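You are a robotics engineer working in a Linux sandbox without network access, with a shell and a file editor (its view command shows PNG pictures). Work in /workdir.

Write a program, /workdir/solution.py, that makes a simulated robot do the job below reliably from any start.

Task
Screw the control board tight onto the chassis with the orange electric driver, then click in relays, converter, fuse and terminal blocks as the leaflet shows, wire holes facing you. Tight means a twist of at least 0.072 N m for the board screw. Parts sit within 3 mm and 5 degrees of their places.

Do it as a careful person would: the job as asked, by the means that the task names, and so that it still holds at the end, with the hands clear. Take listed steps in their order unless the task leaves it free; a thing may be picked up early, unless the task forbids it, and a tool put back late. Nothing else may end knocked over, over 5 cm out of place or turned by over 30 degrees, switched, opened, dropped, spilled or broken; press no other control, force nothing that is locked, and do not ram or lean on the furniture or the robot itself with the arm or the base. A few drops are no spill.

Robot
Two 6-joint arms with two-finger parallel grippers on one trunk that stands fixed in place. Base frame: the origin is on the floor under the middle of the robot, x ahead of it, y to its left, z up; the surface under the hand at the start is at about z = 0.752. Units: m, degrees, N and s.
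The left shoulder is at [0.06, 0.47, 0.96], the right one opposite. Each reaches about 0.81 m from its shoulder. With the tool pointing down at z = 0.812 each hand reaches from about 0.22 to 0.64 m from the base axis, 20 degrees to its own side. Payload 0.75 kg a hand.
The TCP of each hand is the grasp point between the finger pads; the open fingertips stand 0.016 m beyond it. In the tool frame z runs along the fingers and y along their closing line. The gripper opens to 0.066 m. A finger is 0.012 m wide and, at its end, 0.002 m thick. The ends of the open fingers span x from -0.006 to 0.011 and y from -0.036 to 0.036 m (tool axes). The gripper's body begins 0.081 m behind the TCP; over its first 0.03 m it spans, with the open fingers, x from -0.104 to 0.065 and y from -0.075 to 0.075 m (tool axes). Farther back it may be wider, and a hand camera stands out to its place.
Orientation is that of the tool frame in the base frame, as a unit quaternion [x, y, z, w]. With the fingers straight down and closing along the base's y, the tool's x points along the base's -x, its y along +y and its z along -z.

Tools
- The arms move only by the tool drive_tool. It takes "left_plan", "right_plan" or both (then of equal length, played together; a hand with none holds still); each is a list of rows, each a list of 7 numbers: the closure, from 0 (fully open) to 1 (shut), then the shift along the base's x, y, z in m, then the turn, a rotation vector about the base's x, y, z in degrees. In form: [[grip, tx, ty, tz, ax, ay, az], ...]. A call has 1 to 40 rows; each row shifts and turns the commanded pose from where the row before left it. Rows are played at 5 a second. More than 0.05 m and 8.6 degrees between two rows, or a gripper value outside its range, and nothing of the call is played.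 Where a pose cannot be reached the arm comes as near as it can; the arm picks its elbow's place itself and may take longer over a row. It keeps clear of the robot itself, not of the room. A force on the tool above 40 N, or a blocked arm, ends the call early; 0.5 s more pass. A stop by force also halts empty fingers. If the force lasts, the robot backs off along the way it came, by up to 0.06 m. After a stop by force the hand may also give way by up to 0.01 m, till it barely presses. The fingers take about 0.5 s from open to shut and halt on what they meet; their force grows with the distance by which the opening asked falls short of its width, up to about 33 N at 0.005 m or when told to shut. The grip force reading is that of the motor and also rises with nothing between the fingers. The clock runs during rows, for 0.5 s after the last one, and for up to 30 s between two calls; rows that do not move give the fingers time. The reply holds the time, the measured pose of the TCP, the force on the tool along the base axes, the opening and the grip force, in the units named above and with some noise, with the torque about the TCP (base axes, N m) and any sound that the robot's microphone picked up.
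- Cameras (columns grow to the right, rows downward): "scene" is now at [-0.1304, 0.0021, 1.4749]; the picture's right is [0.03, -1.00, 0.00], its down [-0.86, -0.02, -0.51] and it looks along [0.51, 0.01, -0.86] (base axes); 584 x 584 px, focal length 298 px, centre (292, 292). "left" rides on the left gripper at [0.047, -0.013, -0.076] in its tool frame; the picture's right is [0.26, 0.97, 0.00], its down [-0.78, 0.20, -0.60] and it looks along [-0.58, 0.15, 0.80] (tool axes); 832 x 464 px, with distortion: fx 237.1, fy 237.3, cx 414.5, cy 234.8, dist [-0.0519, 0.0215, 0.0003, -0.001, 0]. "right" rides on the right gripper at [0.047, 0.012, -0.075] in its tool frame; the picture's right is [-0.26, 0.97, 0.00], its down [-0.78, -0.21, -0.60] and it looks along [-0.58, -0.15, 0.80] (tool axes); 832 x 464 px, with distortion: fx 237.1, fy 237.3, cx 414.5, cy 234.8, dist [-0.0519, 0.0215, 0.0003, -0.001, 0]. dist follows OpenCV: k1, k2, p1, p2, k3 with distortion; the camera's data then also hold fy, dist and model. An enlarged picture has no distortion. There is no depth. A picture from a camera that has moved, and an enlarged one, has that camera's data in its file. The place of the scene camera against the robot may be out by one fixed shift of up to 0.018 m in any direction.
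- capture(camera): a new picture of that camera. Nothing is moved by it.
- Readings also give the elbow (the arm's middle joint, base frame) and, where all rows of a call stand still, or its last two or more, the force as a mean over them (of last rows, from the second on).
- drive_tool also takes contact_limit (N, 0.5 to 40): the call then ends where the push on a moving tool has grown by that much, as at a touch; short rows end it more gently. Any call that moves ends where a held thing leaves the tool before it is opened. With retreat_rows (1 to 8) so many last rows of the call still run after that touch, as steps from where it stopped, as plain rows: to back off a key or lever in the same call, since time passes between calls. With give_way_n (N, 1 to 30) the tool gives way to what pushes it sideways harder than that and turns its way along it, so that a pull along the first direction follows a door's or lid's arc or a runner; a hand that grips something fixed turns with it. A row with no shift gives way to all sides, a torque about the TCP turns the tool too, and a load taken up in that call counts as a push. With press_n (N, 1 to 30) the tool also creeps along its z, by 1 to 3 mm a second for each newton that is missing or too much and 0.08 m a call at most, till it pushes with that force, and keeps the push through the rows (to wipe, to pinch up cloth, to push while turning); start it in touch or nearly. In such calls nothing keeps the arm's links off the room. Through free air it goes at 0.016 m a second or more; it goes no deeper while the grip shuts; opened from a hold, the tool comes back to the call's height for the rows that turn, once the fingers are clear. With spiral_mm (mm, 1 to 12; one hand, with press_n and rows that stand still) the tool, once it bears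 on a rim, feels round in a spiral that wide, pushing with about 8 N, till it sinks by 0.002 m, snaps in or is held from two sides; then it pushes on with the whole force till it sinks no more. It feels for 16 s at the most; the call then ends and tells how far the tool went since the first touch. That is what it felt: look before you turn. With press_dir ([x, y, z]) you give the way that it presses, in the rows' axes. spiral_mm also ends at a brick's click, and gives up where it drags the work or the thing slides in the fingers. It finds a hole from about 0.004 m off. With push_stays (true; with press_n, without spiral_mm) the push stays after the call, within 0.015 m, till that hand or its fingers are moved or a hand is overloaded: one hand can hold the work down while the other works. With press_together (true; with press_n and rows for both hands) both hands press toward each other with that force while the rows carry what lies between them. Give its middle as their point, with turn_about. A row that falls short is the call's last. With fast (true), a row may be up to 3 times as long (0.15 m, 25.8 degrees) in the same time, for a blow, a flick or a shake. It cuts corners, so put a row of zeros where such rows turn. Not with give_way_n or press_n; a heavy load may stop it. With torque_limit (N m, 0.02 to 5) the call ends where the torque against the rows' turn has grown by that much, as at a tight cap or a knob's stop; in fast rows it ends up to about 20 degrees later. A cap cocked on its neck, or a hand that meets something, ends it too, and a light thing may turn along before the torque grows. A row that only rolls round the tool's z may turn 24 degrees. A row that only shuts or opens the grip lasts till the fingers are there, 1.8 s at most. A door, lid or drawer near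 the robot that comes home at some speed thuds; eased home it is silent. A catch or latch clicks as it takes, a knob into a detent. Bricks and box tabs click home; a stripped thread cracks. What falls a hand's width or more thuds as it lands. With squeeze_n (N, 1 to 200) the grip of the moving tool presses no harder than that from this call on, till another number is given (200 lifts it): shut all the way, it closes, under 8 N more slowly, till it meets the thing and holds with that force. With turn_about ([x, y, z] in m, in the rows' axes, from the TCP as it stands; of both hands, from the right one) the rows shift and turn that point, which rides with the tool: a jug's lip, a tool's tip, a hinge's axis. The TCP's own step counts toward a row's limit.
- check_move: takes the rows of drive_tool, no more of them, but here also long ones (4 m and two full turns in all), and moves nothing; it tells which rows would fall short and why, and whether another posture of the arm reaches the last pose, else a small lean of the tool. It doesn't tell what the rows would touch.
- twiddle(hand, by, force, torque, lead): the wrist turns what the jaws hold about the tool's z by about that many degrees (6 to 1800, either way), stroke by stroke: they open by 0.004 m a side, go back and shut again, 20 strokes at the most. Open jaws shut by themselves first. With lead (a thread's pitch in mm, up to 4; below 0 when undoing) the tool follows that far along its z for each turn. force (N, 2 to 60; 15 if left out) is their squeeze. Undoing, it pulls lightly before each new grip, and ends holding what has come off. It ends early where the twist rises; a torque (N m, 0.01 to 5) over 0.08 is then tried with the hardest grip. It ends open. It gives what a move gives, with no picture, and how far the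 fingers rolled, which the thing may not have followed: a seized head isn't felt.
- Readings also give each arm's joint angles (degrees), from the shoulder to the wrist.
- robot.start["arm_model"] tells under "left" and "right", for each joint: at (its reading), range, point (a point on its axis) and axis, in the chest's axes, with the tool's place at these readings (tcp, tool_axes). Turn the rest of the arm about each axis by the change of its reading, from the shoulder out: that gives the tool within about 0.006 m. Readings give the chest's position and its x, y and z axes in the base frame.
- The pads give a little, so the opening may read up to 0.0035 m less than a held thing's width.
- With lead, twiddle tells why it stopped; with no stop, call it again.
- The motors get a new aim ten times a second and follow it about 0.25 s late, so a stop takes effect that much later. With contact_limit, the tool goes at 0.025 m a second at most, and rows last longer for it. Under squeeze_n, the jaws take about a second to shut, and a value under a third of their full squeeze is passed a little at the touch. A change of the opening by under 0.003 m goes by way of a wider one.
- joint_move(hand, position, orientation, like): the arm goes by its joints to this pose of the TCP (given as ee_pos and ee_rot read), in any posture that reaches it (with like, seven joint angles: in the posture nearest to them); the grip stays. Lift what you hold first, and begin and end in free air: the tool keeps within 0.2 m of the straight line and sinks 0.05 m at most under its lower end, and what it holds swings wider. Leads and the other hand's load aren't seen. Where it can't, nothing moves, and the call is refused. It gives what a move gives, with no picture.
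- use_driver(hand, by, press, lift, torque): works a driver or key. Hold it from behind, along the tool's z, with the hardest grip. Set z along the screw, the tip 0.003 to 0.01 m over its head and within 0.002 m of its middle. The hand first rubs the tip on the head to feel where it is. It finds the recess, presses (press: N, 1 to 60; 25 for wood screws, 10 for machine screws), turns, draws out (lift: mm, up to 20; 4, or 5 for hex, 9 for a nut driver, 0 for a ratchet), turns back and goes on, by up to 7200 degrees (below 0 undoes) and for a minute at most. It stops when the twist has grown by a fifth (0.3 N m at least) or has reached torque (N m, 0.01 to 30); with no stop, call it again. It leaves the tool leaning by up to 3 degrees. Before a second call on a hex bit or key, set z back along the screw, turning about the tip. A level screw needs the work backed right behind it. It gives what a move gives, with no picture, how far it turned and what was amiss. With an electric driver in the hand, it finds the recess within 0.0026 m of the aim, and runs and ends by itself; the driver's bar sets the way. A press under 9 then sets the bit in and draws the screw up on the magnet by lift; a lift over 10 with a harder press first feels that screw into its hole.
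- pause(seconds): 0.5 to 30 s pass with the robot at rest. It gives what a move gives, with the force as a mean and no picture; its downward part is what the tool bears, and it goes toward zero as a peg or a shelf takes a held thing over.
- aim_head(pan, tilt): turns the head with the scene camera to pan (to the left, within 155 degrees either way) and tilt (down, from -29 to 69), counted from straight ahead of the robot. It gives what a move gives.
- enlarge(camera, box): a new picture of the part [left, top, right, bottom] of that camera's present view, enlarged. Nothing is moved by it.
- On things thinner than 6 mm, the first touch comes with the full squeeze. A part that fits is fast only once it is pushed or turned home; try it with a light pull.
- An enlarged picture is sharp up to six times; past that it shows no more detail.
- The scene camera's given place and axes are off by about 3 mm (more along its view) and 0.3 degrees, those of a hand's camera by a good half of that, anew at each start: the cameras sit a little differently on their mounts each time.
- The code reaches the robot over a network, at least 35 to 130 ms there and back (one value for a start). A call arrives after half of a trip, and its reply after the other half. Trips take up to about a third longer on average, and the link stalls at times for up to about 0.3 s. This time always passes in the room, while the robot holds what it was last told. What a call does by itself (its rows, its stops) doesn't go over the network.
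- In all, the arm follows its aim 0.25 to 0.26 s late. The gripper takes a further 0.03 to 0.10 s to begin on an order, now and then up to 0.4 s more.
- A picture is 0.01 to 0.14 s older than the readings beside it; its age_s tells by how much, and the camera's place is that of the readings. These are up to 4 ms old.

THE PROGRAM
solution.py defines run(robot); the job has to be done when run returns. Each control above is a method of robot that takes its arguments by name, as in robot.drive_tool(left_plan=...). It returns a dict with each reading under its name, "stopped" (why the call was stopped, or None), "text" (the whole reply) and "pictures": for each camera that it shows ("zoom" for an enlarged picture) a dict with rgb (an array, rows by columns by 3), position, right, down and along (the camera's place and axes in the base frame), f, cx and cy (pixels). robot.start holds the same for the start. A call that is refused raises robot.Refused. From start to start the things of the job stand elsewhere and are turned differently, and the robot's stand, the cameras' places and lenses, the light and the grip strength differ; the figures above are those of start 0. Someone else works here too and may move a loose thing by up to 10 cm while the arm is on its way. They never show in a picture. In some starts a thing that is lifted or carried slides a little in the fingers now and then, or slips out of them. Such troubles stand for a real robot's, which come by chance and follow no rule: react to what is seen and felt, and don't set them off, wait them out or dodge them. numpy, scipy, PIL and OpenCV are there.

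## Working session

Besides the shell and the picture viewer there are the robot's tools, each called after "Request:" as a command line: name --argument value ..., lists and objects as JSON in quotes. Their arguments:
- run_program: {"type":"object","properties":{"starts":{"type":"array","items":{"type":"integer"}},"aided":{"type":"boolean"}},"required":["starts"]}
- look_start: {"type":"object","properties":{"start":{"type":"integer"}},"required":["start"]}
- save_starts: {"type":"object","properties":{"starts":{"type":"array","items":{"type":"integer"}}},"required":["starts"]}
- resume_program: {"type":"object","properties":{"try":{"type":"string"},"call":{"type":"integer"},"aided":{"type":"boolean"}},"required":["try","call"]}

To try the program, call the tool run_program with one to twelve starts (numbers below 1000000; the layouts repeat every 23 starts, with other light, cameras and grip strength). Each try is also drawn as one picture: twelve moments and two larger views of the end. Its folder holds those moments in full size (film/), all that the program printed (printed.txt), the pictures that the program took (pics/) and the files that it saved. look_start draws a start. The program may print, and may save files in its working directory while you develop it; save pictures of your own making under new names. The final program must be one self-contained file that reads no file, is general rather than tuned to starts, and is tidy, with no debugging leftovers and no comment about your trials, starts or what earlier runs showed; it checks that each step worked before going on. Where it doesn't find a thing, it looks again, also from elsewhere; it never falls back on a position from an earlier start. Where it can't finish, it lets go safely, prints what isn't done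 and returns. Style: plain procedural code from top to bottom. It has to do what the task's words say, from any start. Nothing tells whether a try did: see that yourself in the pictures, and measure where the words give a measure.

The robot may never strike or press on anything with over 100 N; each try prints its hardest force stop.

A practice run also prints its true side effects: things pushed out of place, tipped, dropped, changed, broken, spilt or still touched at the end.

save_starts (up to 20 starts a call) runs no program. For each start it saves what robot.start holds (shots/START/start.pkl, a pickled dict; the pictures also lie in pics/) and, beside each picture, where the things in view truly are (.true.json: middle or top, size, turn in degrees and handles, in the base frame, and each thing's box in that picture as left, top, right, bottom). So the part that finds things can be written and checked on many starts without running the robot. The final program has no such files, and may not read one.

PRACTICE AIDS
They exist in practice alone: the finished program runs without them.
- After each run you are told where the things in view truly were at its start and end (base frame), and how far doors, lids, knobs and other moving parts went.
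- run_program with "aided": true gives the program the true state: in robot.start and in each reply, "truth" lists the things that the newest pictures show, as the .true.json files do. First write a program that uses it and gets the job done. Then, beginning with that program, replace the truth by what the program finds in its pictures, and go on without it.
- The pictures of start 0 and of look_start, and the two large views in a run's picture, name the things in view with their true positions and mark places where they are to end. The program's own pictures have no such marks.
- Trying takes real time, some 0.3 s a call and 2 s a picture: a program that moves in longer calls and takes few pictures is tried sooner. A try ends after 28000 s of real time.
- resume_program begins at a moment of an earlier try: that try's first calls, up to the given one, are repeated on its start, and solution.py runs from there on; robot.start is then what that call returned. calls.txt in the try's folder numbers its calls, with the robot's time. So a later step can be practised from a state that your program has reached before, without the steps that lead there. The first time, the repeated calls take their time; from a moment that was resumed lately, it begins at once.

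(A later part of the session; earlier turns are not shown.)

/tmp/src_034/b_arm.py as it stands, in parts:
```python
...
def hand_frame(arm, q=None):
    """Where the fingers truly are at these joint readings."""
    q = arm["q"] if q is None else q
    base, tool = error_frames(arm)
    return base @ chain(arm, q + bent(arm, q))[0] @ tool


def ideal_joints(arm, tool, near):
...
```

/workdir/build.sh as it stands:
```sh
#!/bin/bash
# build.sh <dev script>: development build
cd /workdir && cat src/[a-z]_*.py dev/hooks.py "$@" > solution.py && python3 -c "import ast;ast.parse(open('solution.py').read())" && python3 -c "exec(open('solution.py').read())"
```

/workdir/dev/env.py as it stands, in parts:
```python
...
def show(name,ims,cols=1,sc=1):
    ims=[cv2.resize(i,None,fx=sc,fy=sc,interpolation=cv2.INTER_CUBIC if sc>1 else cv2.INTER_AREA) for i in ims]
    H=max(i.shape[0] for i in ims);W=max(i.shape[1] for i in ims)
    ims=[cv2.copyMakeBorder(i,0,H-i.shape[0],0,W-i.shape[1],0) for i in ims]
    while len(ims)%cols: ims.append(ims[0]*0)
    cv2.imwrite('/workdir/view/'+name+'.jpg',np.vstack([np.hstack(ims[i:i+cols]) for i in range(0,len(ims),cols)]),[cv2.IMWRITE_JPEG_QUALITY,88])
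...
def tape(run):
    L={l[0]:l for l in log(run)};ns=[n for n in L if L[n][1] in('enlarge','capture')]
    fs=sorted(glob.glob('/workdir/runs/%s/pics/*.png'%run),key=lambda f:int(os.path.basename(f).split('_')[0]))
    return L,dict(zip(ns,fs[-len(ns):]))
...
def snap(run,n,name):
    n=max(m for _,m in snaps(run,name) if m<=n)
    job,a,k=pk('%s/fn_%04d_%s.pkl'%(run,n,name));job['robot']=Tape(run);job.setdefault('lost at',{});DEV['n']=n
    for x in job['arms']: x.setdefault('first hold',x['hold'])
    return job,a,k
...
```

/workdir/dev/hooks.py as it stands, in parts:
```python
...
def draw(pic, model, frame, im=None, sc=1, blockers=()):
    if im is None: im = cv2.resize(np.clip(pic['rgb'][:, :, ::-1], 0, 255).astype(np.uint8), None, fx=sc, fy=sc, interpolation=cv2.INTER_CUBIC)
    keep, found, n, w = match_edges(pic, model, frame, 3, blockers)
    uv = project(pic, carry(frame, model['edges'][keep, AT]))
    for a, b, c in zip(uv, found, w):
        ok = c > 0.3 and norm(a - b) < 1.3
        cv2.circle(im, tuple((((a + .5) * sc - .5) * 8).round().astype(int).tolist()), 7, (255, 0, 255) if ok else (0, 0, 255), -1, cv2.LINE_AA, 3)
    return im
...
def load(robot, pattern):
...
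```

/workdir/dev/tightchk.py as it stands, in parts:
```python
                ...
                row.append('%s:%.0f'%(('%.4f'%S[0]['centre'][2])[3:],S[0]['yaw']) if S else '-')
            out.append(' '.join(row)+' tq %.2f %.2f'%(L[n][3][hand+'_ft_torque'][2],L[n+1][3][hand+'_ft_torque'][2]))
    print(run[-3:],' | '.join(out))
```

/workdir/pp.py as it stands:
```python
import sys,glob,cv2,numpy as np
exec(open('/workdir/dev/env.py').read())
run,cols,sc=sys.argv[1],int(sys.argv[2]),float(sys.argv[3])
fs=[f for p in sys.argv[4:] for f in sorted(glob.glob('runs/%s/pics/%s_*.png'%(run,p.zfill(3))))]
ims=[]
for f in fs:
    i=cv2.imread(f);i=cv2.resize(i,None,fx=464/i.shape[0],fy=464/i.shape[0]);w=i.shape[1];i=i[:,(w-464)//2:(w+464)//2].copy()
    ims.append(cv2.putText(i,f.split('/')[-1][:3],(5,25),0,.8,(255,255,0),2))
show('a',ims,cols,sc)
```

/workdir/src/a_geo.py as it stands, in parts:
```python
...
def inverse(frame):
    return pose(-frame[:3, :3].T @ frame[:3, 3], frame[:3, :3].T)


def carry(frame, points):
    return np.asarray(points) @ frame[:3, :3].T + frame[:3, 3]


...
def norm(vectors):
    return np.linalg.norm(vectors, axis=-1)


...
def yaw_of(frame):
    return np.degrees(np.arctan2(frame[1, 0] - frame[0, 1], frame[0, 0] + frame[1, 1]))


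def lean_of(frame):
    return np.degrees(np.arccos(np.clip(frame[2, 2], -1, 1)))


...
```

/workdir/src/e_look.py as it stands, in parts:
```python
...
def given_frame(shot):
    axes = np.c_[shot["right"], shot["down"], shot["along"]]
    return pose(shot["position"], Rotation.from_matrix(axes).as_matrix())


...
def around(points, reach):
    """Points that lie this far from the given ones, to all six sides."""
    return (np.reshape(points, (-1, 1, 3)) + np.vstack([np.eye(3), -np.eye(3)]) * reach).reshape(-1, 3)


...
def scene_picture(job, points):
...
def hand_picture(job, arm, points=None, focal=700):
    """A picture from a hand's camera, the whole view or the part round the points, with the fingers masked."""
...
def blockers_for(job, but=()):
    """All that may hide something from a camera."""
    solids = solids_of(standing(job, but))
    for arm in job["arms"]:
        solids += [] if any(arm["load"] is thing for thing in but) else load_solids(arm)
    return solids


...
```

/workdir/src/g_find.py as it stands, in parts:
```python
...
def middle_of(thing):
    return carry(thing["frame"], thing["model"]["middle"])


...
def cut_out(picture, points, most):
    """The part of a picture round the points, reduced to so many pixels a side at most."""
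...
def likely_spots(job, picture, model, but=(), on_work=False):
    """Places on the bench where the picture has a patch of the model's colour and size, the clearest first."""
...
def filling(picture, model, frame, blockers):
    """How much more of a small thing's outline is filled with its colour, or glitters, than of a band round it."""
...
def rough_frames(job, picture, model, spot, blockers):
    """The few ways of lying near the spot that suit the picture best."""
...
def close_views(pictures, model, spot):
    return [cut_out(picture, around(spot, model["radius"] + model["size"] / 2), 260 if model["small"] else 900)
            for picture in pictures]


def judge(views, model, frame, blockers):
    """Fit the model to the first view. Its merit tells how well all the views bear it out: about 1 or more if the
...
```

View /workdir/view/a.jpg

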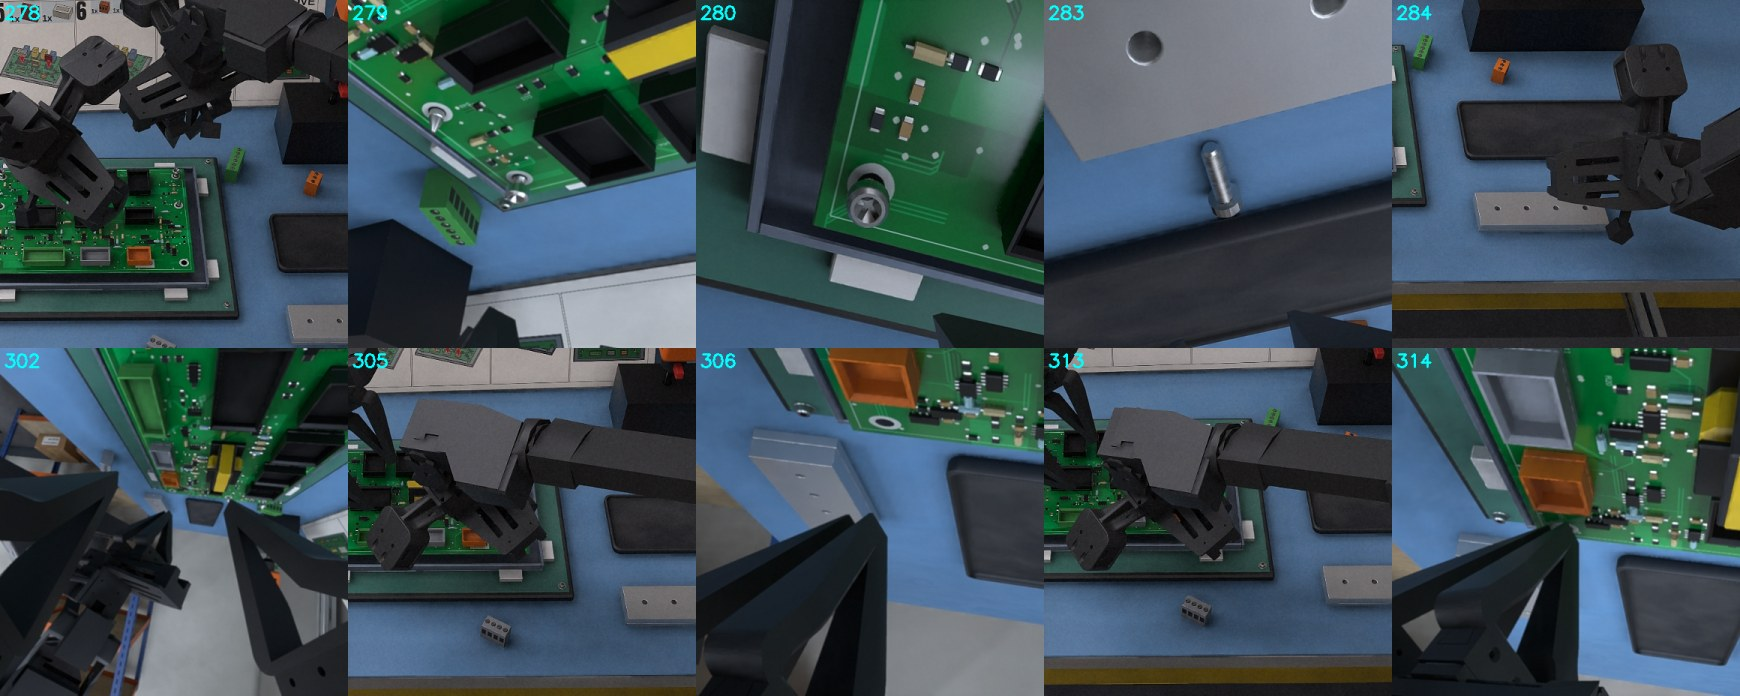

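```bash
cd /workdir && cat runs/045_start240/printed.txt | cut -c1-200; ls runs/045_start240/pics/*.png | xargs -n1 basename | sed 's/.png//;s/_zoom//' | awk '$1+0>270 && $1+0<480' | tr '\n' ' '; grep -n capture runs/045_start240/calls.txt | head -20 | tr '\n' ' '
```

```text
While trying to tighten the screw at (-63, -100): the screw doesn't stand in its hole
While trying to tighten the screw at (-63, -100): no screw is to be seen
While trying to tighten the screw at (-63, -100): no screw is to be seen
While trying to tighten the screw at (-63, -100): no screw is to be seen
While trying to tighten the screw at (-63, -100): no screw is to be seen
While trying to tighten the screw at (-63, -100): no screw is to be seen
Not done: tighten the screw at (-63, -100); tighten the screw at (63, -100); tighten the screw at (-63, 100); tighten the screw at (63, 100); put the driver back; click in the blue relay at (48.3, 56.
273 274 275 278 279 280 282 283 284 286 287 288 290 302 304 305 306 307 313 314 315 318 319 320 323 324 325 327 332 333 334 335 337 338 339 340 341 342 349 350 351 353 354 355 357 358 359 361 362 363 373 374 377_scene 378 379 380 381 382 383 384 385 386 387 389 390 391 393_scene 394 395 396 397 398 399 400 401 402 403 405 406 407 409 410 412 413 415 416 419 420 422 423 425 426 427 429 430 432 433 435 436 438 439 442 443 445 446 448 449 451 452 454 455 457 458 460 461 464 465 468_scene 469 470 471 472 473 474 475 476 477 478 6:6 10.8 s capture 7:7 11.0 s capture 339:339 461.6 s capture 355:355 476.3 s capture 427:427 569.5 s capture 443:443 581.7 s capture 515:515 674.1 s capture 531:531 688.3 s capture 603:603 782.3 s capture 619:619 795.2 s capture 695:695 891.1 s capture 711:711 906.1 s capture 
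```

```bash
cd /workdir && python3 pp.py 045_start240 6 0.65 307 315 319 320 324 325 333 334 335 339 341 342 350 351 354 355 358 359
```

```text
(no output)
```

View /workdir/view/a.jpg

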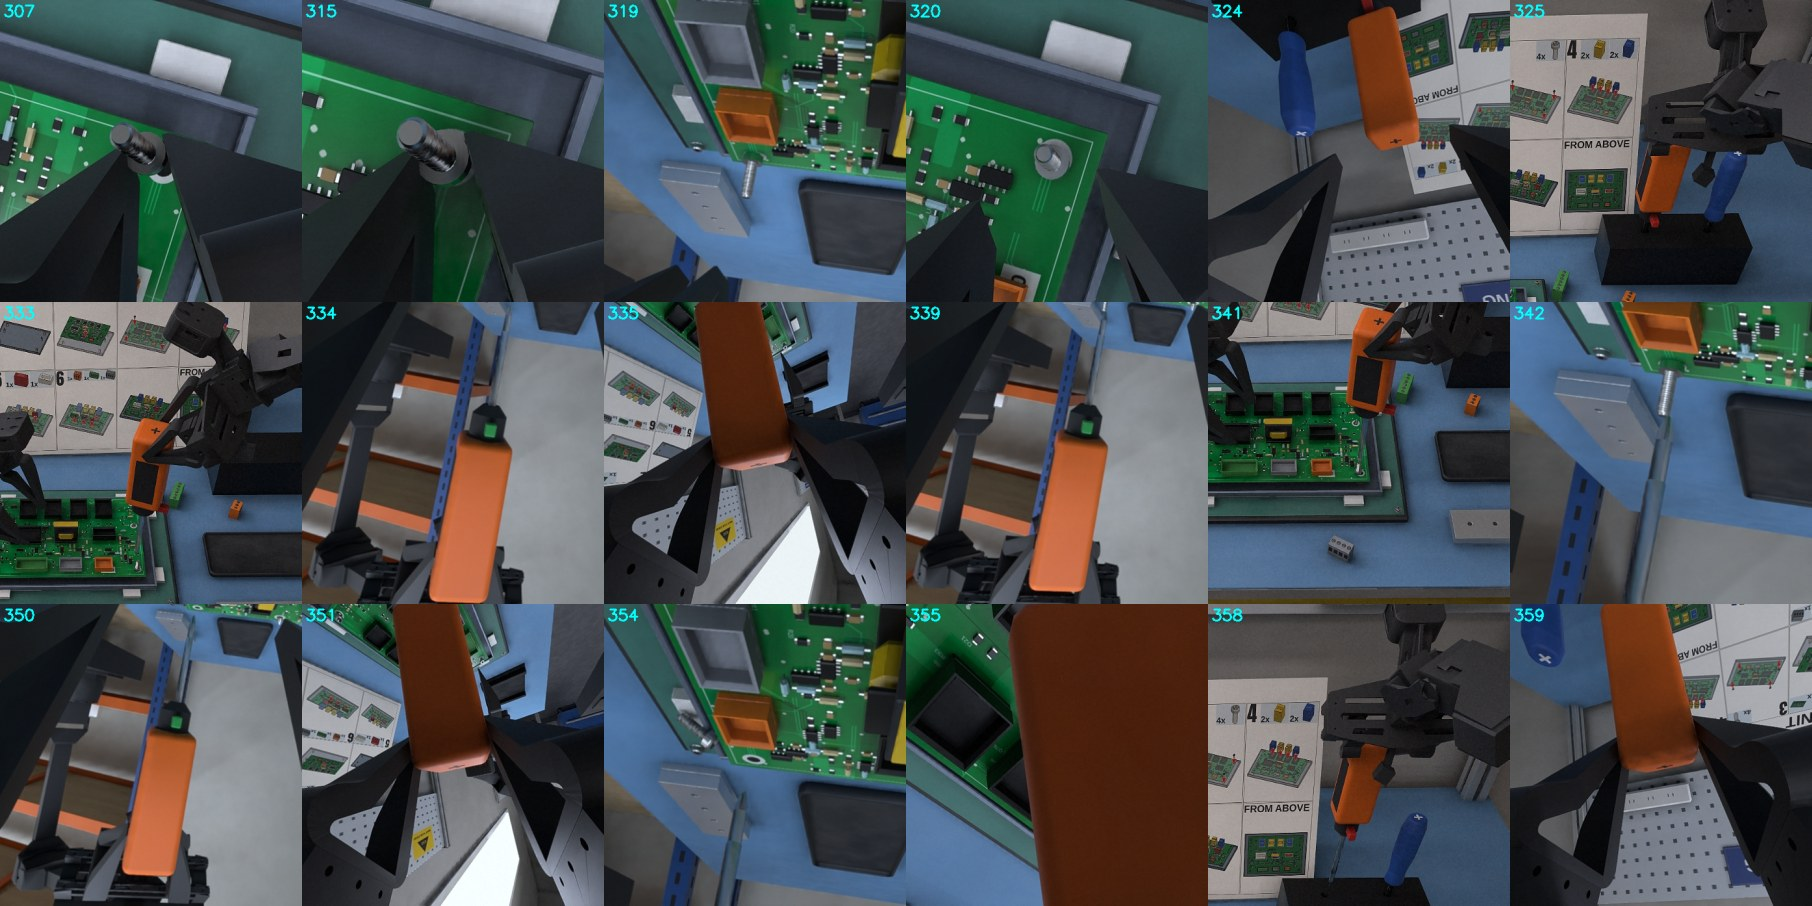

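```bash
cd /workdir && python3 pp.py 045_start240 4 0.9 283 286 287 288 290 304 306 354
```

```text
(no output)
```

View /workdir/view/a.jpg

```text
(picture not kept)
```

```bash
cd /workdir && cat dev/hooks.py dev/full.py; ./build.sh dev/full.py
```

```text
import pickle, time, sys, os, glob
np.set_printoptions(precision=2, suppress=True, linewidth=220)
DEV = {'n': 0, 'k': 0, 'sk': True}
def note(*a):
    print('[%d]' % DEV['n'], *['%.3g' % x if isinstance(x, (float, np.floating)) else x for x in a])
def draw(pic, model, frame, im=None, sc=1, blockers=()):
    if im is None: im = cv2.resize(np.clip(pic['rgb'][:, :, ::-1], 0, 255).astype(np.uint8), None, fx=sc, fy=sc, interpolation=cv2.INTER_CUBIC)
    keep, found, n, w = match_edges(pic, model, frame, 3, blockers)
    uv = project(pic, carry(frame, model['edges'][keep, AT]))
    for a, b, c in zip(uv, found, w):
        ok = c > 0.3 and norm(a - b) < 1.3
        cv2.circle(im, tuple((((a + .5) * sc - .5) * 8).round().astype(int).tolist()), 7, (255, 0, 255) if ok else (0, 0, 255), -1, cv2.LINE_AA, 3)
    return im
def sketch(job, pic, model, frame, blockers=()):
    if isinstance(DEV['sk'], list): DEV['sk'].append(draw(pic, model, frame, blockers=blockers))
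    elif DEV['sk']:
        DEV['k'] += 1
        cv2.imwrite('sk_%04d_%03d.jpg' % (DEV['n'], DEV['k']), draw(pic, model, frame, blockers=blockers), [cv2.IMWRITE_JPEG_QUALITY, 85])
class Rec:
    def __init__(s, robot):
        s.robot = robot; s.start = robot.start; s.Refused = robot.Refused; s.r = robot.start; s.f = open('log2.pkl', 'wb'); s.truth = list(robot.start.get('truth', []))
    def __getattr__(s, name):
        def call(**k):
            t = time.time(); r = getattr(s.robot, name)(**k); DEV['n'] += 1
            if 'left_ee_pos' in r: s.r = r
            if r.get('truth'): s.truth = r['truth']
            pickle.dump((DEV['n'], name, k, {a: b for a, b in r.items() if a != 'pictures'}, time.time() - t), s.f); s.f.flush()
            extra = {a: b for a, b in r.items() if not a.startswith(('left', 'right', 'chest', 'head')) and 'times;' not in a and a not in ('t', 'text', 'pictures', 'truth', 'taken', 'stops so far') and b is not None}
            if 'out of reach' in r.get('text', ''): extra['oor'] = [l for l in r['text'].split('\n') if 'out of reach' in l]
            if extra: print('   #', DEV['n'], name, extra)
            return r
        return call
class Slim(pickle.Pickler):
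    def persistent_id(s, o):
        if isinstance(o, dict):
            for k, m in MODELS.items():
                if o is m: return ('m', k)
        if isinstance(o, Rec): return ('r', 0)
        if isinstance(o, np.ndarray) and o.size > 200000: return ('a', o.shape)
class Fat(pickle.Unpickler):
    def persistent_load(s, p): return MODELS[p[1]] if p[0] == 'm' else None if p[0] == 'r' else np.full(p[1], 255, np.uint8)
def save(job, tag):
    Slim(open('job_%04d_%s.pkl' % (DEV['n'], tag.replace(' ', '_')), 'wb')).dump((job, DEV['n']))
    note('saved', tag, 't=%.0f' % job['robot'].r['t'], 'cpu=%.0f' % time.process_time())
def snapped(f):
    def g(job, *a, **k):
        if isinstance(job['robot'], Rec): Slim(open('fn_%04d_%s.pkl' % (DEV['n'], f.__name__), 'wb')).dump((job, a, k))
        return f(job, *a, **k)
    return g
for _n in ('look_closely', 'measure_load', 'see_seated', 'sight', 'survey', 'take'): globals()[_n] = snapped(globals()[_n])
def load(robot, pattern):
    job, DEV['n'] = Fat(open(sorted(glob.glob('/workdir/runs/' + pattern))[-1], 'rb')).load()
    job['robot'] = robot; job.setdefault('lost at', {}); job.setdefault('failures', 0)
    for a in job['arms']: a.setdefault('first hold', a['hold'])
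    for a in job['arms']: a['rest'][:3, :3] = Rotation.from_matrix(a['rest'][:3, :3]).as_matrix()
    for t in job['things']:
        t.setdefault('shaken', t['kind'] in job['lost at']); t.setdefault('faint', False)
        if t['kind'] in MODELS: t['model'] = MODELS[t['kind']]
    return job
def begin(robot):
    sys.stdout = open('out.txt', 'w', buffering=1)
    return Rec(robot)
def sketch_all(job, p):
    if DEV['sk'] is False: return
    im = None
    for t in standing(job)[1:]: im = draw(p, t['model'], t['frame'], im, 1, blockers_for(job, [t]))
    if isinstance(DEV['sk'], list): return DEV['sk'].append(im)
    cv2.imwrite('survey_%04d.jpg' % DEV['n'], im)

import traceback, json
def run(robot):
    real = sys.stdout
    robot = begin(robot)
    cfg = json.load(open('/workdir/dev/cfg.json'))
    if robot.start['t'] > 0: job = load(robot, cfg['resume'])
    else: job = new_job(robot); job['at'] = 0
    steps = steps_of(job)[:cfg.get('upto', 99)]
    try:
        if robot.start['t'] > 0 and cfg.get('tidy'): tidy_up(job)
        while job['at'] < len(steps):
            note('STEP', job['at'], steps[job['at']][0])
            if not attempt(job, *steps[job['at']]): break
            job['at'] += 1; save(job, 'step%02d' % job['at'])
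        stand_down(job)
    except Exception:
        traceback.print_exc(file=sys.stdout); save(job, 'crash')
    save(job, 'end')
    sys.stdout = real
    print('done', job['at'], 'of', len(steps))
    print(''.join([l for l in open('out.txt') if l.startswith(('While', 'Traceback'))][:22]))
```

```bash
cd /workdir && echo '{"upto": 10}' > dev/cfg.json; grep -n "screw" runs/044_start217/out.txt | grep -v "  try" | sed -n 1,50p | cut -c1-200
```

```text
18:[17] found screw plate [ 359.3  -273.42  746.  ] -0.0105 0.0587 87 0.978 1.27
86:[17] found screw [ 341.4  -114.82  752.  ] -0.125 0.0368 21 0.875 1.58
87:[17] found screw [ 420.81 -170.83  752.  ] 0.104 0.0101 18 0.72 1.44
88:[17] found screw [ 548.2  -458.44  744.  ] -33.1 82 24 0.923 1.41
113:[42] close screw 13 68 0.896 [ 0.31  1.52 -0.02 -0.01  0.    5.13]
127:[45] found screw [587.69 190.91 744.  ] -140 82 10 0.909 0.873
129:[49] close screw 11 23 0.398 [-4.33 -0.71 -0.25  0.02 -0.03 -0.7 ]
152:[67] found screw [529.54 191.04 744.  ] 157 82 8 0.889 0.906
154:[71] close screw 14 24 0.524 [0.99 4.23 0.03 0.   0.01 0.55]
165:[74] found screw [ 406.69 -310.74  744.  ] 173 82 18 0.514 0.867
167:[78] close screw 22 56 0.94 [-0.79 -1.45 -0.03  0.01 -0.01  4.52]
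211:[112] STEP 5 set a screw at (63, 100)
212:[112] plan screw [ 0.34 -0.11  0.75] left cost 0.482 pitch 22.5 width 0.009 skew 0 stop None
214:[117] close screw 51 69 1.58 [-0.13 -0.6   0.23 -0.54  0.01  0.08]
269:[159] STEP 6 set a screw at (-63, 100)
270:[159] plan screw [ 0.54 -0.45  0.75] right cost 0.961 pitch 30 width 0.009 skew 0 stop None
273:[163] close screw 63 76 1.36 [ 0.02 -1.5   0.5  -0.16 -0.22 -2.94]
319:[199] STEP 7 set a screw at (63, -100)
320:[199] plan screw [ 0.42 -0.17  0.75] right cost 0.268 pitch 15 width 0.009 skew 0 stop None
323:[203] close screw 42 56 1.56 [-0.58  0.07 -0.04  0.12 -0.2   1.25]
368:[237] STEP 8 set a screw at (-63, -100)
369:[237] plan screw [ 0.41 -0.31  0.74] right cost 2.26 pitch 14.5 width 0.009 skew 0 stop None
372:[241] close screw 28 77 1.04 [ 0.08 -0.31  0.05 -0.01 -0.    3.02]
427:[280] STEP 9 tighten the screw at (-63, -100)
514:The screw at (-63, -100) is tight: it twists back with 0.46 N m.
516:[340] STEP 10 tighten the screw at (63, -100)
559:The screw at (63, -100) is tight: it twists back with 0.45 N m.
561:[367] STEP 11 tighten the screw at (-63, 100)
604:The screw at (-63, 100) is tight: it twists back with 0.46 N m.
606:[398] STEP 12 tighten the screw at (63, 100)
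662:The screw at (63, 100) is tight: it twists back with 0.23 N m.
```

Request:
run_program --starts '[240]' --aided true

```text
start 240: the program ran to its end; ended at 437 s after 335 calls; force stops 0; side effects: none; picture: runs/046_start240/film.png
truly, at the start (base frame, m): control board middle [0.403, 0.302, 0.775], turned -94.0 degrees; board screw middle [0.417, -0.168, 0.75], turned -152.0 degrees; board screw middle [0.338, -0.112, 0.75], turned -47.0 degrees; blue relay middle [0.497, 0.522, 0.757], turned -152.0 degrees; yellow relay middle [0.633, 0.262, 0.761], turned -1.0 degrees; yellow relay middle [0.553, 0.304, 0.761], turned -13.0 degrees; blue relay middle [0.616, 0.382, 0.761], turned -122.0 degrees; white converter middle [0.728, 0.339, 0.749], turned -47.0 degrees; red fuse carrier middle [0.441, 0.484, 0.753], turned -135.0 degrees; grey terminal block middle [0.391, -0.299, 0.751], turned -156.0 degrees; green terminal block middle [0.579, -0.175, 0.751], turned 159.0 degrees; orange terminal block middle [0.548, -0.262, 0.751], turned -28.0 degrees; control chassis middle [0.48, 0.0, 0.765], turned -90.0 degrees; electric cross screwdriver middle [0.624, -0.288, 0.899], turned -90.0 degrees; relay tray middle [0.585, 0.32, 0.744], turned -90.0 degrees; terminal tray middle [0.465, -0.32, 0.744], turned -90.0 degrees
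truly, at the end (base frame, m): control board middle [0.48, 0.0, 0.785], turned -90.0 degrees; board screw middle [0.543, -0.1, 0.77], turned 146.0 degrees; board screw middle [0.543, 0.1, 0.77], turned -16.0 degrees; blue relay middle [0.497, 0.522, 0.757], turned -152.0 degrees; yellow relay middle [0.633, 0.262, 0.761], turned -1.0 degrees; yellow relay middle [0.553, 0.304, 0.761], turned -13.0 degrees; blue relay middle [0.616, 0.382, 0.761], turned -122.0 degrees; white converter middle [0.728, 0.339, 0.749], turned -47.0 degrees; red fuse carrier middle [0.441, 0.484, 0.753], turned -135.0 degrees; grey terminal block middle [0.391, -0.299, 0.751], turned -156.0 degrees; green terminal block middle [0.579, -0.175, 0.751], turned 159.0 degrees; orange terminal block middle [0.548, -0.262, 0.751], turned -28.0 degrees
truly, parts that move: electric cross screwdriver shaft turns from 0 (shut) to 360 (open) degrees: -0 at the start, -3142.3 to -0 on the way, -3142.3 at the end; way bar (green end pushed in: it drives in; red: o slides from -5 (shut) to 5 (open) mm: 5 at the start, 5 to 5 on the way, 5 at the end
done 10 of 10
```

```bash
cd /workdir && grep -n "screw" runs/046_start240/out.txt | grep -v "  try" | sed -n 1,20p | cut -c1-200; sed -n '/STEP 8/,/STEP 9/p' runs/046_start240/out.txt | cut -c1-170;  python3 - <<'E'
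exec(open('/workdir/dev/env.py').read())
L=tape('046_start240')[0]
S={}
for n in L:
    for t in L[n][3].get('truth') or []:
        if 'screw' in t['name'] and abs(t['centre'][1]+.31)<.03 and abs(t['centre'][0]-.4)<.03: S[str({k:v for k,v in t.items() if k!='box'})]=n
for s in S: print(S[s],s)
E
```

```text
22:[17] found screw plate [ 356.6  -270.44  746.  ] 0.607 0.0341 83 0.933 1.22
92:[17] found screw [ 337.36 -111.79  752.  ] -0.77 0.028 23 0.958 1.72
93:[17] found screw [ 417.1  -167.32  752.  ] 0.107 0.023 23 0.92 1.62
94:[17] found screw [ 539.37 -449.5   752.  ] -1 0.00637 16 0.667 1.38
95:[17] found screw [ 431.61 -208.47  744.  ] -164 82 8 0.667 0.915
121:[42] close screw 9 19 0.655 [ 0.35  0.25 -0.02  0.   -0.01 -2.82]
153:[69] found screw [ 407.53 -308.7   744.  ] -19.1 82 18 0.486 0.909
155:[73] close screw 26 53 0.901 [-0.67  0.62 -0.18  0.   -0.01 -1.43]
210:[116] STEP 5 set a screw at (63, 100)
211:[116] plan screw [ 0.34 -0.11  0.75] left cost 0.498 pitch 22.5 width 0.009 skew 0 stop None
213:[121] close screw 46 68 1.51 [-0.57 -0.51  0.11 -0.5  -0.06  0.75]
247:[147] STEP 6 set a screw at (-63, 100)
248:[147] plan screw [ 0.54 -0.45  0.75] right cost 0.97 pitch 30 width 0.009 skew 0 stop None
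251:[151] close screw 62 79 1.48 [-0.75  0.29  0.12 -0.13 -0.47  0.11]
296:[189] STEP 7 set a screw at (63, -100)
297:[189] plan screw [ 0.42 -0.17  0.75] right cost 0.264 pitch 15 width 0.009 skew 0 stop None
300:[193] close screw 40 56 1.59 [-0.93 -0.44  0.04  0.01 -0.23  0.5 ]
334:[219] STEP 8 set a screw at (-63, -100)
335:[219] plan screw [ 0.41 -0.31  0.74] right cost 2.23 pitch 22 width 0.009 skew 0 stop None
338:[223] close screw 17 40 0.223 [-7.57  5.5   0.03 -0.   -0.01  3.42]
[219] STEP 8 set a screw at (-63, -100)
[219] plan screw [ 0.41 -0.31  0.74] right cost 2.23 pitch 22 width 0.009 skew 0 stop None
[221] sight again 37 39
[221] sight right 39 0.52 False [-0.77 -0.69 -1.72  0.47 -0.07 -0.19] [-0.  0.  0.]
[223] close screw 17 40 0.223 [-7.57  5.5   0.03 -0.   -0.01  3.42]
[223]   other 1.1 [-0.17  1.1  -0.   -0.   -0.01 -0.98]
[223]   other 1.06 [ 0.07 -0.07 -0.   -0.   -0.02 12.07]
[224] glide miss [ 0.15  0.58 -0.62  0.21  0.04  0.03] [ 1.1 -0.1  0.9]
[225] near 50 0.309 0.299 [ 0.02 -0.1   0.3  -0.04 -0.14  0.01]
[226] glide miss [-0.35  0.27 -0.07  0.04 -0.05  0.  ] [0.9 0.3 2.4]
[227] push 0.3 [ 0.2   0.39 -0.26  0.19 -0.26  0.01] [-1.8 -1.   4.8]
[228] opening 8.2 9 [ 0.38  0.89 -0.37  0.04  0.07 -0.17]
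[229] glide miss [-1.6   1.18 -0.66 -0.2   0.23 -0.01] [ 0.1 -0.7 -3.1]
[231] glide miss [-0.43  2.43  0.32  0.08  0.04  0.18] [1.4 0.6 1.5]
[232] sight again 277 291
[232] sight right 291 0.623 True [-0.92 -0.1   1.08 -0.17 -0.12 -0.03] [-0.71 -0.22  1.  ]
[235] pin 257 0.883 [ 0.27 -0.83 -0.    0.06 -0.07  0.05]
[235] pin 95 0.96 [ 0.37 -0.36 -0.36 -0.04 -0.2   0.05]
[235] pin 256 0.738 [ 0.58 -0.69  0.04  0.01  0.07  0.09]
[235] load 75 0.758 [ 0.09  0.71 -1.18  0.75 -3.7  -1.28] tip [-0.64  0.25 -0.27]
[236] glide miss [-1.14 -0.39 -0.9  -0.04  0.13  0.25] [-2.9 -1.2  1.1]
[237] push 1.2 [-0.99 -0.   -0.47  0.04 -0.05  0.04] [ 0.3 -0.9  2.2]
[237] dab 0 [0. 0.] [-0.99 -0.01 -1.97]
[238] push 1.5 [-0.87 -0.5  -1.11  0.01  0.17  0.18] [-2.  -0.1  1.5]
[238] deeper [-1.39 -0.53 -5.08]
[239] push 0.5 [-1.09 -0.34 -0.83  0.13  0.08 -0.03] [-0.4 -1.2  1.4]
[242] pin 246 0.904 [ 0.15 -0.75 -0.    0.05 -0.07  0.06]
[242] pin 91 0.758 [-0.03 -0.56 -0.13  0.05 -0.05  0.05]
[242] pin 84 0.706 [ 0.15 -0.83  0.2   0.09  0.06  0.1 ]
[242] ring 0.496 -0.501 False
[242] ring 1.24 -1.73 False
[242] ring 1.23 -0.809 False
[244] glide miss [-0.77  0.26  0.08  0.02  0.27  0.07] [ 2.2  1.5 -2.1]
[247] pin 267 0.902 [ 0.32 -0.71 -0.01  0.03 -0.04  0.07]
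[247] pin 100 0.709 [ 0.11 -0.67 -0.39  0.11 -0.08  0.04]
[247] pin 158 0.622 [ 0.66 -0.43  0.07  0.08  0.07  0.08]
[247] ring 1.14 -1.3 True
[247] ring 1.07 -1.53 True
[247] ring 0.975 -1.1 True
[247] saved step09 t=324 cpu=69
[247] STEP 9 tighten the screw at (-63, -100)
227 {'name': 'board screw', 'centre': [0.404, -0.309, 0.743], 'size': [0.009, 0.009, 0.02], 'yaw': -96.0, 'tilt': 81, 'foot_top_z': [0.736, 0.751]}
228 {'name': 'board screw', 'centre': [0.403, -0.309, 0.745], 'size': [0.009, 0.009, 0.02], 'yaw': -108.0, 'tilt': 85, 'foot_top_z': [0.738, 0.752]}
229 {'name': 'board screw', 'centre': [0.401, -0.308, 0.779], 'size': [0.009, 0.009, 0.02], 'yaw': -108.0, 'tilt': 85, 'foot_top_z': [0.772, 0.787]}
```

```bash
cd /workdir && cat >> dev/env.py <<'E'

class Files:
    """a robot that hands out the given pictures of a run"""
    def __init__(s,run,ns): s.fs=[glob.glob('/workdir/runs/%s/pics/%03d_*.png'%(run,n))[0] for n in ns]
    def peek(s,i=0):
        p=json.load(open(s.fs[i][:-4]+'.json'));p['rgb']=cv2.imread(s.fs[i])[:,:,::-1];return p
    def enlarge(s,camera,box=None):
        p=s.peek();s.fs.pop(0);return {'pictures':{'zoom':p,camera:p}}
    capture=enlarge
def pose_arm(arm,run,n):
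    tool=given_frame(Files(run,[n]).peek())@inverse(arm['given mount']);arm['q']=ideal_joints(arm,tool,None)
E
cat > /tmp/t1.py <<'E'
exec(open('/workdir/dev/env.py').read())
R='045_start240'
job,a,k=snap('046_start240',221,'look_closely')
arm,thing=a
print([ (n) for n in range(60,100) if glob.glob('/workdir/runs/%s/pics/%03d_*.png'%(R,n))])
ims=[]
for n in (283,287):
    pose_arm(arm,R,n);job['robot']=Files(R,[n,n+1])
    model,spot,blockers=thing['model'],middle_of(thing),blockers_for(job,[thing])
    room=around(spot,.03)
    pictures=[hand_picture(job,arm,room),scene_picture(job,room)]
    rough=cut_out(pictures[0],around(spot,model['radius']+model['size']/2),110)
    views=close_views(pictures,model,spot)
    for s in [spot]+[o for o in likely_spots(job,pictures[0],model,[thing]) if norm(o-spot)<.035][:2]:
        for f in rough_frames(job,rough,model,s,blockers):
            r=judge(views,model,f,blockers);F=r['frame']
            print(n,s*1000,carry(F,Z*.018)*1000,'%.0f %.0f'%(yaw_of(F),lean_of(F)),r['hits'],r['shown'],'%.2f %.2f'%(r['merit'],filling(views[0],model,F,blockers)))
            ims.append(draw(views[0],model,F,None,1,blockers))
show('a',ims[:24],8,1)
pose_arm(arm,R,290);print(hand_frame(arm))
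pose_arm(arm,R,307);print(hand_frame(arm))
E
python3 /tmp/t1.py
```

```text
[60, 61, 63, 64, 67, 68, 70, 71, 74, 75, 78, 79, 82, 83, 85, 86, 87, 90, 91, 92, 95, 96, 97, 99]
283 [ 406.68 -309.07  744.  ] [ 400.15 -306.06  758.  ] -0 0 11 26 0.89 0.36
283 [ 406.68 -309.07  744.  ] [ 412.53 -307.34  744.83] 1 82 14 18 1.44 0.83
283 [ 406.68 -309.07  744.  ] [ 412.   -308.84  744.83] -63 82 16 20 1.42 0.77
283 [ 406.68 -309.07  744.  ] [ 412.42 -307.75  744.84] -9 82 14 18 1.38 0.76
283 [ 406.68 -309.07  744.  ] [ 402.35 -304.29  744.83] 168 82 7 14 1.27 0.90
283 [ 406.68 -309.07  744.  ] [ 412.48 -307.36  744.83] 6 82 16 31 1.22 0.74
283 [ 406.68 -309.07  744.  ] [ 412.35 -308.11  744.83] -24 82 12 16 1.30 0.73
283 [ 406.25 -311.25  752.  ] [ 402.56 -306.49  758.  ] -0 0 11 32 0.73 0.25
283 [ 406.25 -311.25  752.  ] [ 410.12 -304.23  744.84] 151 82 9 31 0.79 0.48
283 [ 406.25 -311.25  752.  ] [ 409.7  -303.81  744.84] 168 82 4 12 0.50 0.21
283 [ 406.25 -311.25  752.  ] [ 410.93 -303.06  744.84] 139 82 8 31 0.76 0.47
283 [ 406.25 -311.25  752.  ] [ 410.36 -307.56  744.83] -175 82 16 19 1.19 0.50
283 [ 406.25 -311.25  752.  ] [ 410.38 -307.59  744.83] -171 82 16 21 1.16 0.51
283 [ 406.25 -311.25  752.  ] [ 422.28 -309.56  744.84] -29 82 10 41 0.60 0.31
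287 [ 406.68 -309.07  744.  ] [ 395.15 -306.61  758.  ] 0 0 9 20 0.82 0.29
287 [ 406.68 -309.07  744.  ] [ 412.06 -307.67  744.83] 2 82 12 14 1.41 0.80
287 [ 406.68 -309.07  744.  ] [ 402.95 -304.91  744.84] 166 82 6 10 1.06 0.67
287 [ 406.68 -309.07  744.  ] [ 394.44 -304.95  744.84] -168 82 0 0 0.07 -0.06
287 [ 406.68 -309.07  744.  ] [ 411.7  -308.98  744.83] -61 82 16 21 1.31 0.68
287 [ 406.68 -309.07  744.  ] [ 416.88 -305.38  744.84] 11 82 9 16 0.85 0.39
287 [ 406.68 -309.07  744.  ] [ 406.05 -299.24  744.83] 144 82 7 12 1.12 0.71
[[-0.61 -0.02  0.79  0.4 ]
 [-0.01  1.    0.01 -0.31]
 [-0.79 -0.   -0.61  0.77]
 [ 0.    0.    0.    1.  ]]
[[ 0.44 -0.86  0.25  0.41]
 [-0.75 -0.51 -0.42 -0.09]
 [ 0.49 -0.   -0.87  0.82]
 [ 0.    0.    0.    1.  ]]
```

View /workdir/view/a.jpg

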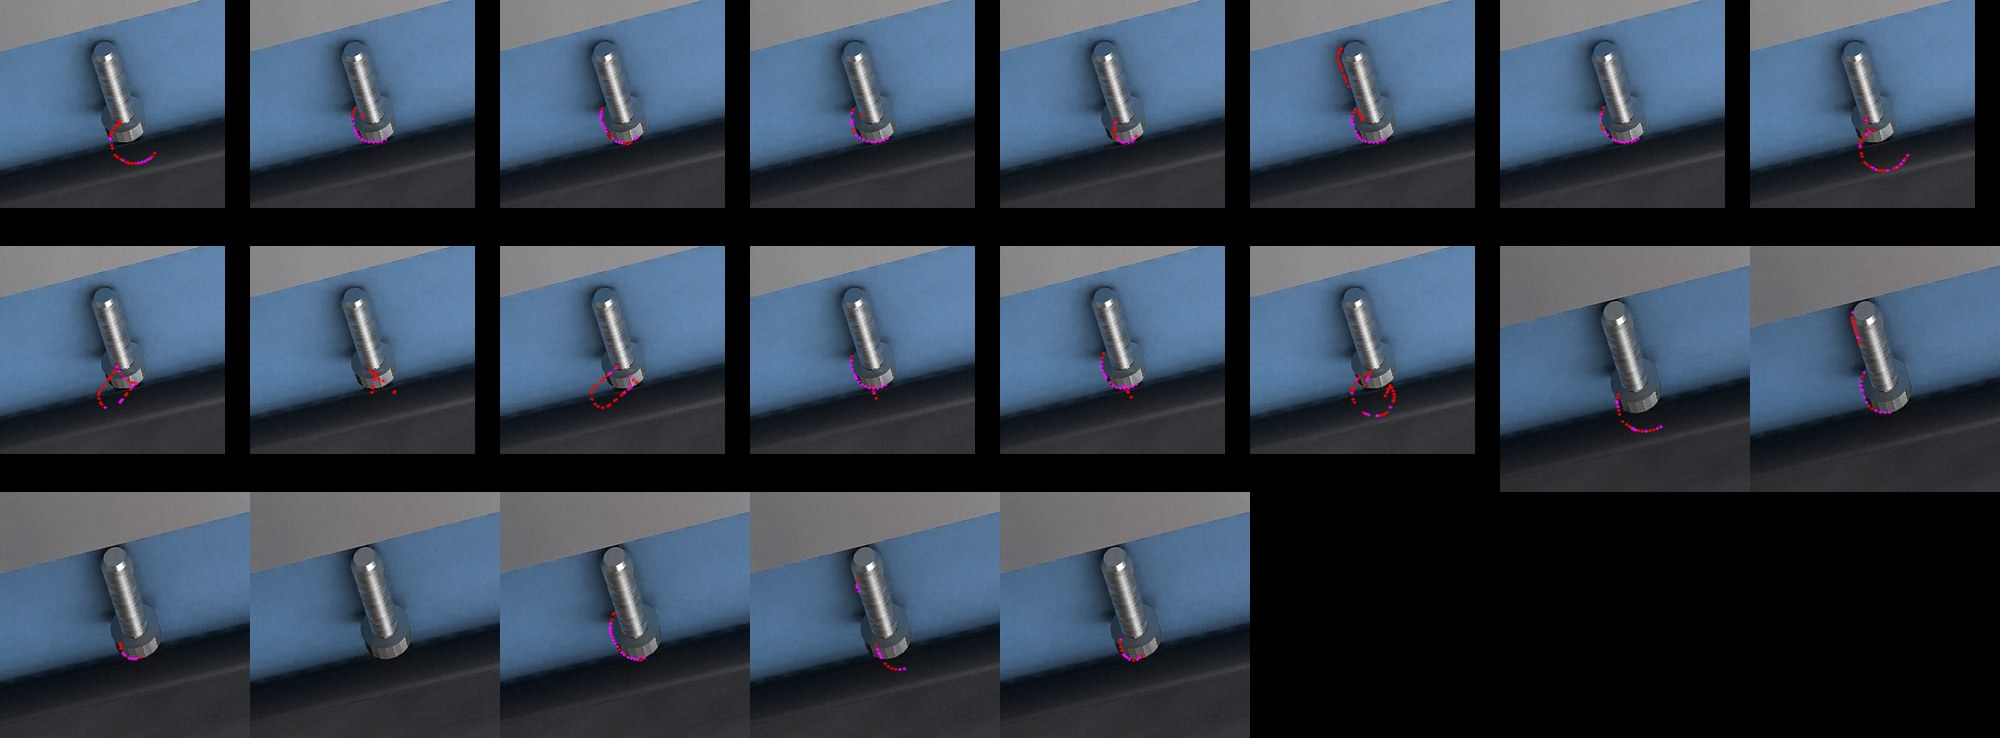

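```bash
cd /workdir && sed -i "s/^arm,thing=a/arm,thing=a;things_of(job,'grey terminal block')[0]['frame']=None/; s/^print(\[ (n).*//; s/filling(views\[0\],model,F,blockers)))/filling(views[0],model,F,blockers)),1000*distances(carry(F,[Z*.002,Z*.01,Z*.018]),packed(blockers)).min(0))/" /tmp/t1.py && python3 /tmp/t1.py
```

```text
283 [ 406.68 -309.07  744.  ] [ 400.83 -309.28  758.  ] -1 0 16 84 0.82 0.45 [ 2. 10. 18.]
283 [ 406.68 -309.07  744.  ] [ 412.42 -307.74  744.83] -7 82 31 88 0.81 0.41 [2.61 3.72 4.83]
283 [ 406.68 -309.07  744.  ] [ 418.89 -304.38  744.83] 6 82 27 77 0.59 0.19 [2.61 3.72 4.83]
283 [ 406.68 -309.07  744.  ] [ 399.94 -310.02  744.83] -177 82 17 61 0.64 0.31 [2.61 3.72 4.83]
283 [ 406.68 -309.07  744.  ] [ 401.78 -308.44  744.84] -171 82 20 60 0.81 0.44 [2.6  3.72 4.84]
283 [ 406.68 -309.07  744.  ] [ 402.73 -303.56  744.84] 168 82 17 63 0.52 0.19 [2.6  3.72 4.84]
283 [ 406.68 -309.07  744.  ] [ 400.68 -310.94  744.83] -155 82 22 71 0.65 0.29 [2.61 3.72 4.83]
283 [ 403.75 -307.5   752.  ] [ 400.84 -309.5   758.  ] 0 0 20 86 0.83 0.42 [ 2. 10. 18.]
283 [ 403.75 -307.5   752.  ] [ 409.41 -303.21  744.83] 156 82 22 61 0.70 0.30 [1.01 3.72 4.83]
283 [ 403.75 -307.5   752.  ] [ 410.36 -307.44  744.84] 172 82 27 47 1.12 0.56 [-1.19  3.72  4.84]
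283 [ 403.75 -307.5   752.  ] [ 410.41 -307.57  744.83] -172 82 26 46 1.13 0.58 [-1.29  3.72  4.83]
283 [ 403.75 -307.5   752.  ] [ 410.42 -307.6   744.83] -179 82 29 42 1.22 0.57 [-1.43  3.72  4.83]
283 [ 403.75 -307.5   752.  ] [ 419.03 -304.32  744.83] 7 82 25 77 0.56 0.18 [2.61 3.72 4.83]
283 [ 403.75 -307.5   752.  ] [ 407.43 -311.5   744.83] -157 82 21 68 0.87 0.52 [2.61 3.72 4.83]
287 [ 406.68 -309.07  744.  ] [ 397.46 -309.52  758.  ] -0 0 20 96 0.92 0.53 [ 2. 10. 18.]
287 [ 406.68 -309.07  744.  ] [ 394.93 -312.01  744.84] -170 82 13 65 0.49 0.22 [2.61 3.72 4.84]
287 [ 406.68 -309.07  744.  ] [ 411.54 -309.21  744.84] 3 82 26 89 0.98 0.65 [2.61 3.72 4.84]
287 [ 406.68 -309.07  744.  ] [ 406.7  -311.67  744.84] -163 82 16 64 0.83 0.54 [2.61 3.72 4.84]
287 [ 406.68 -309.07  744.  ] [ 416.96 -305.5   744.83] 2 82 32 84 0.67 0.24 [2.6  3.72 4.83]
287 [ 406.68 -309.07  744.  ] [ 408.4  -303.19  744.84] 153 82 19 69 0.61 0.28 [2.39 3.72 4.84]
287 [ 406.68 -309.07  744.  ] [ 394.9  -303.95  744.83] 169 82 17 66 0.34 0.01 [2.61 3.72 4.83]
287 [ 402.5 -307.5  752. ] [ 396.45 -309.55  758.  ] 0 0 21 96 0.94 0.55 [ 2. 10. 18.]
287 [ 402.5 -307.5  752. ] [ 410.1  -307.98  744.83] -159 82 25 49 1.07 0.57 [-0.14  3.72  4.83]
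287 [ 402.5 -307.5  752. ] [ 409.09 -303.76  744.83] 154 82 14 64 0.58 0.31 [1.57 3.72 4.83]
287 [ 402.5 -307.5  752. ] [ 410.11 -307.76  744.83] -179 82 28 40 1.27 0.62 [-1.12  3.72  4.83]
287 [ 402.5 -307.5  752. ] [ 410.13 -307.78  744.83] -172 82 30 45 1.24 0.60 [-1.01  3.72  4.83]
287 [ 402.5 -307.5  752. ] [ 408.54 -303.82  744.84] 163 82 16 57 0.59 0.26 [1.13 3.72 4.84]
287 [ 402.5 -307.5  752. ] [ 421.57 -300.12  744.84] 132 82 14 43 0.23 -0.13 [-1.14 -2.01  3.19]
[[-0.61 -0.02  0.79  0.4 ]
 [-0.01  1.    0.01 -0.31]
 [-0.79 -0.   -0.61  0.77]
 [ 0.    0.    0.    1.  ]]
[[ 0.44 -0.86  0.25  0.41]
 [-0.75 -0.51 -0.42 -0.09]
 [ 0.49 -0.   -0.87  0.82]
 [ 0.    0.    0.    1.  ]]
```

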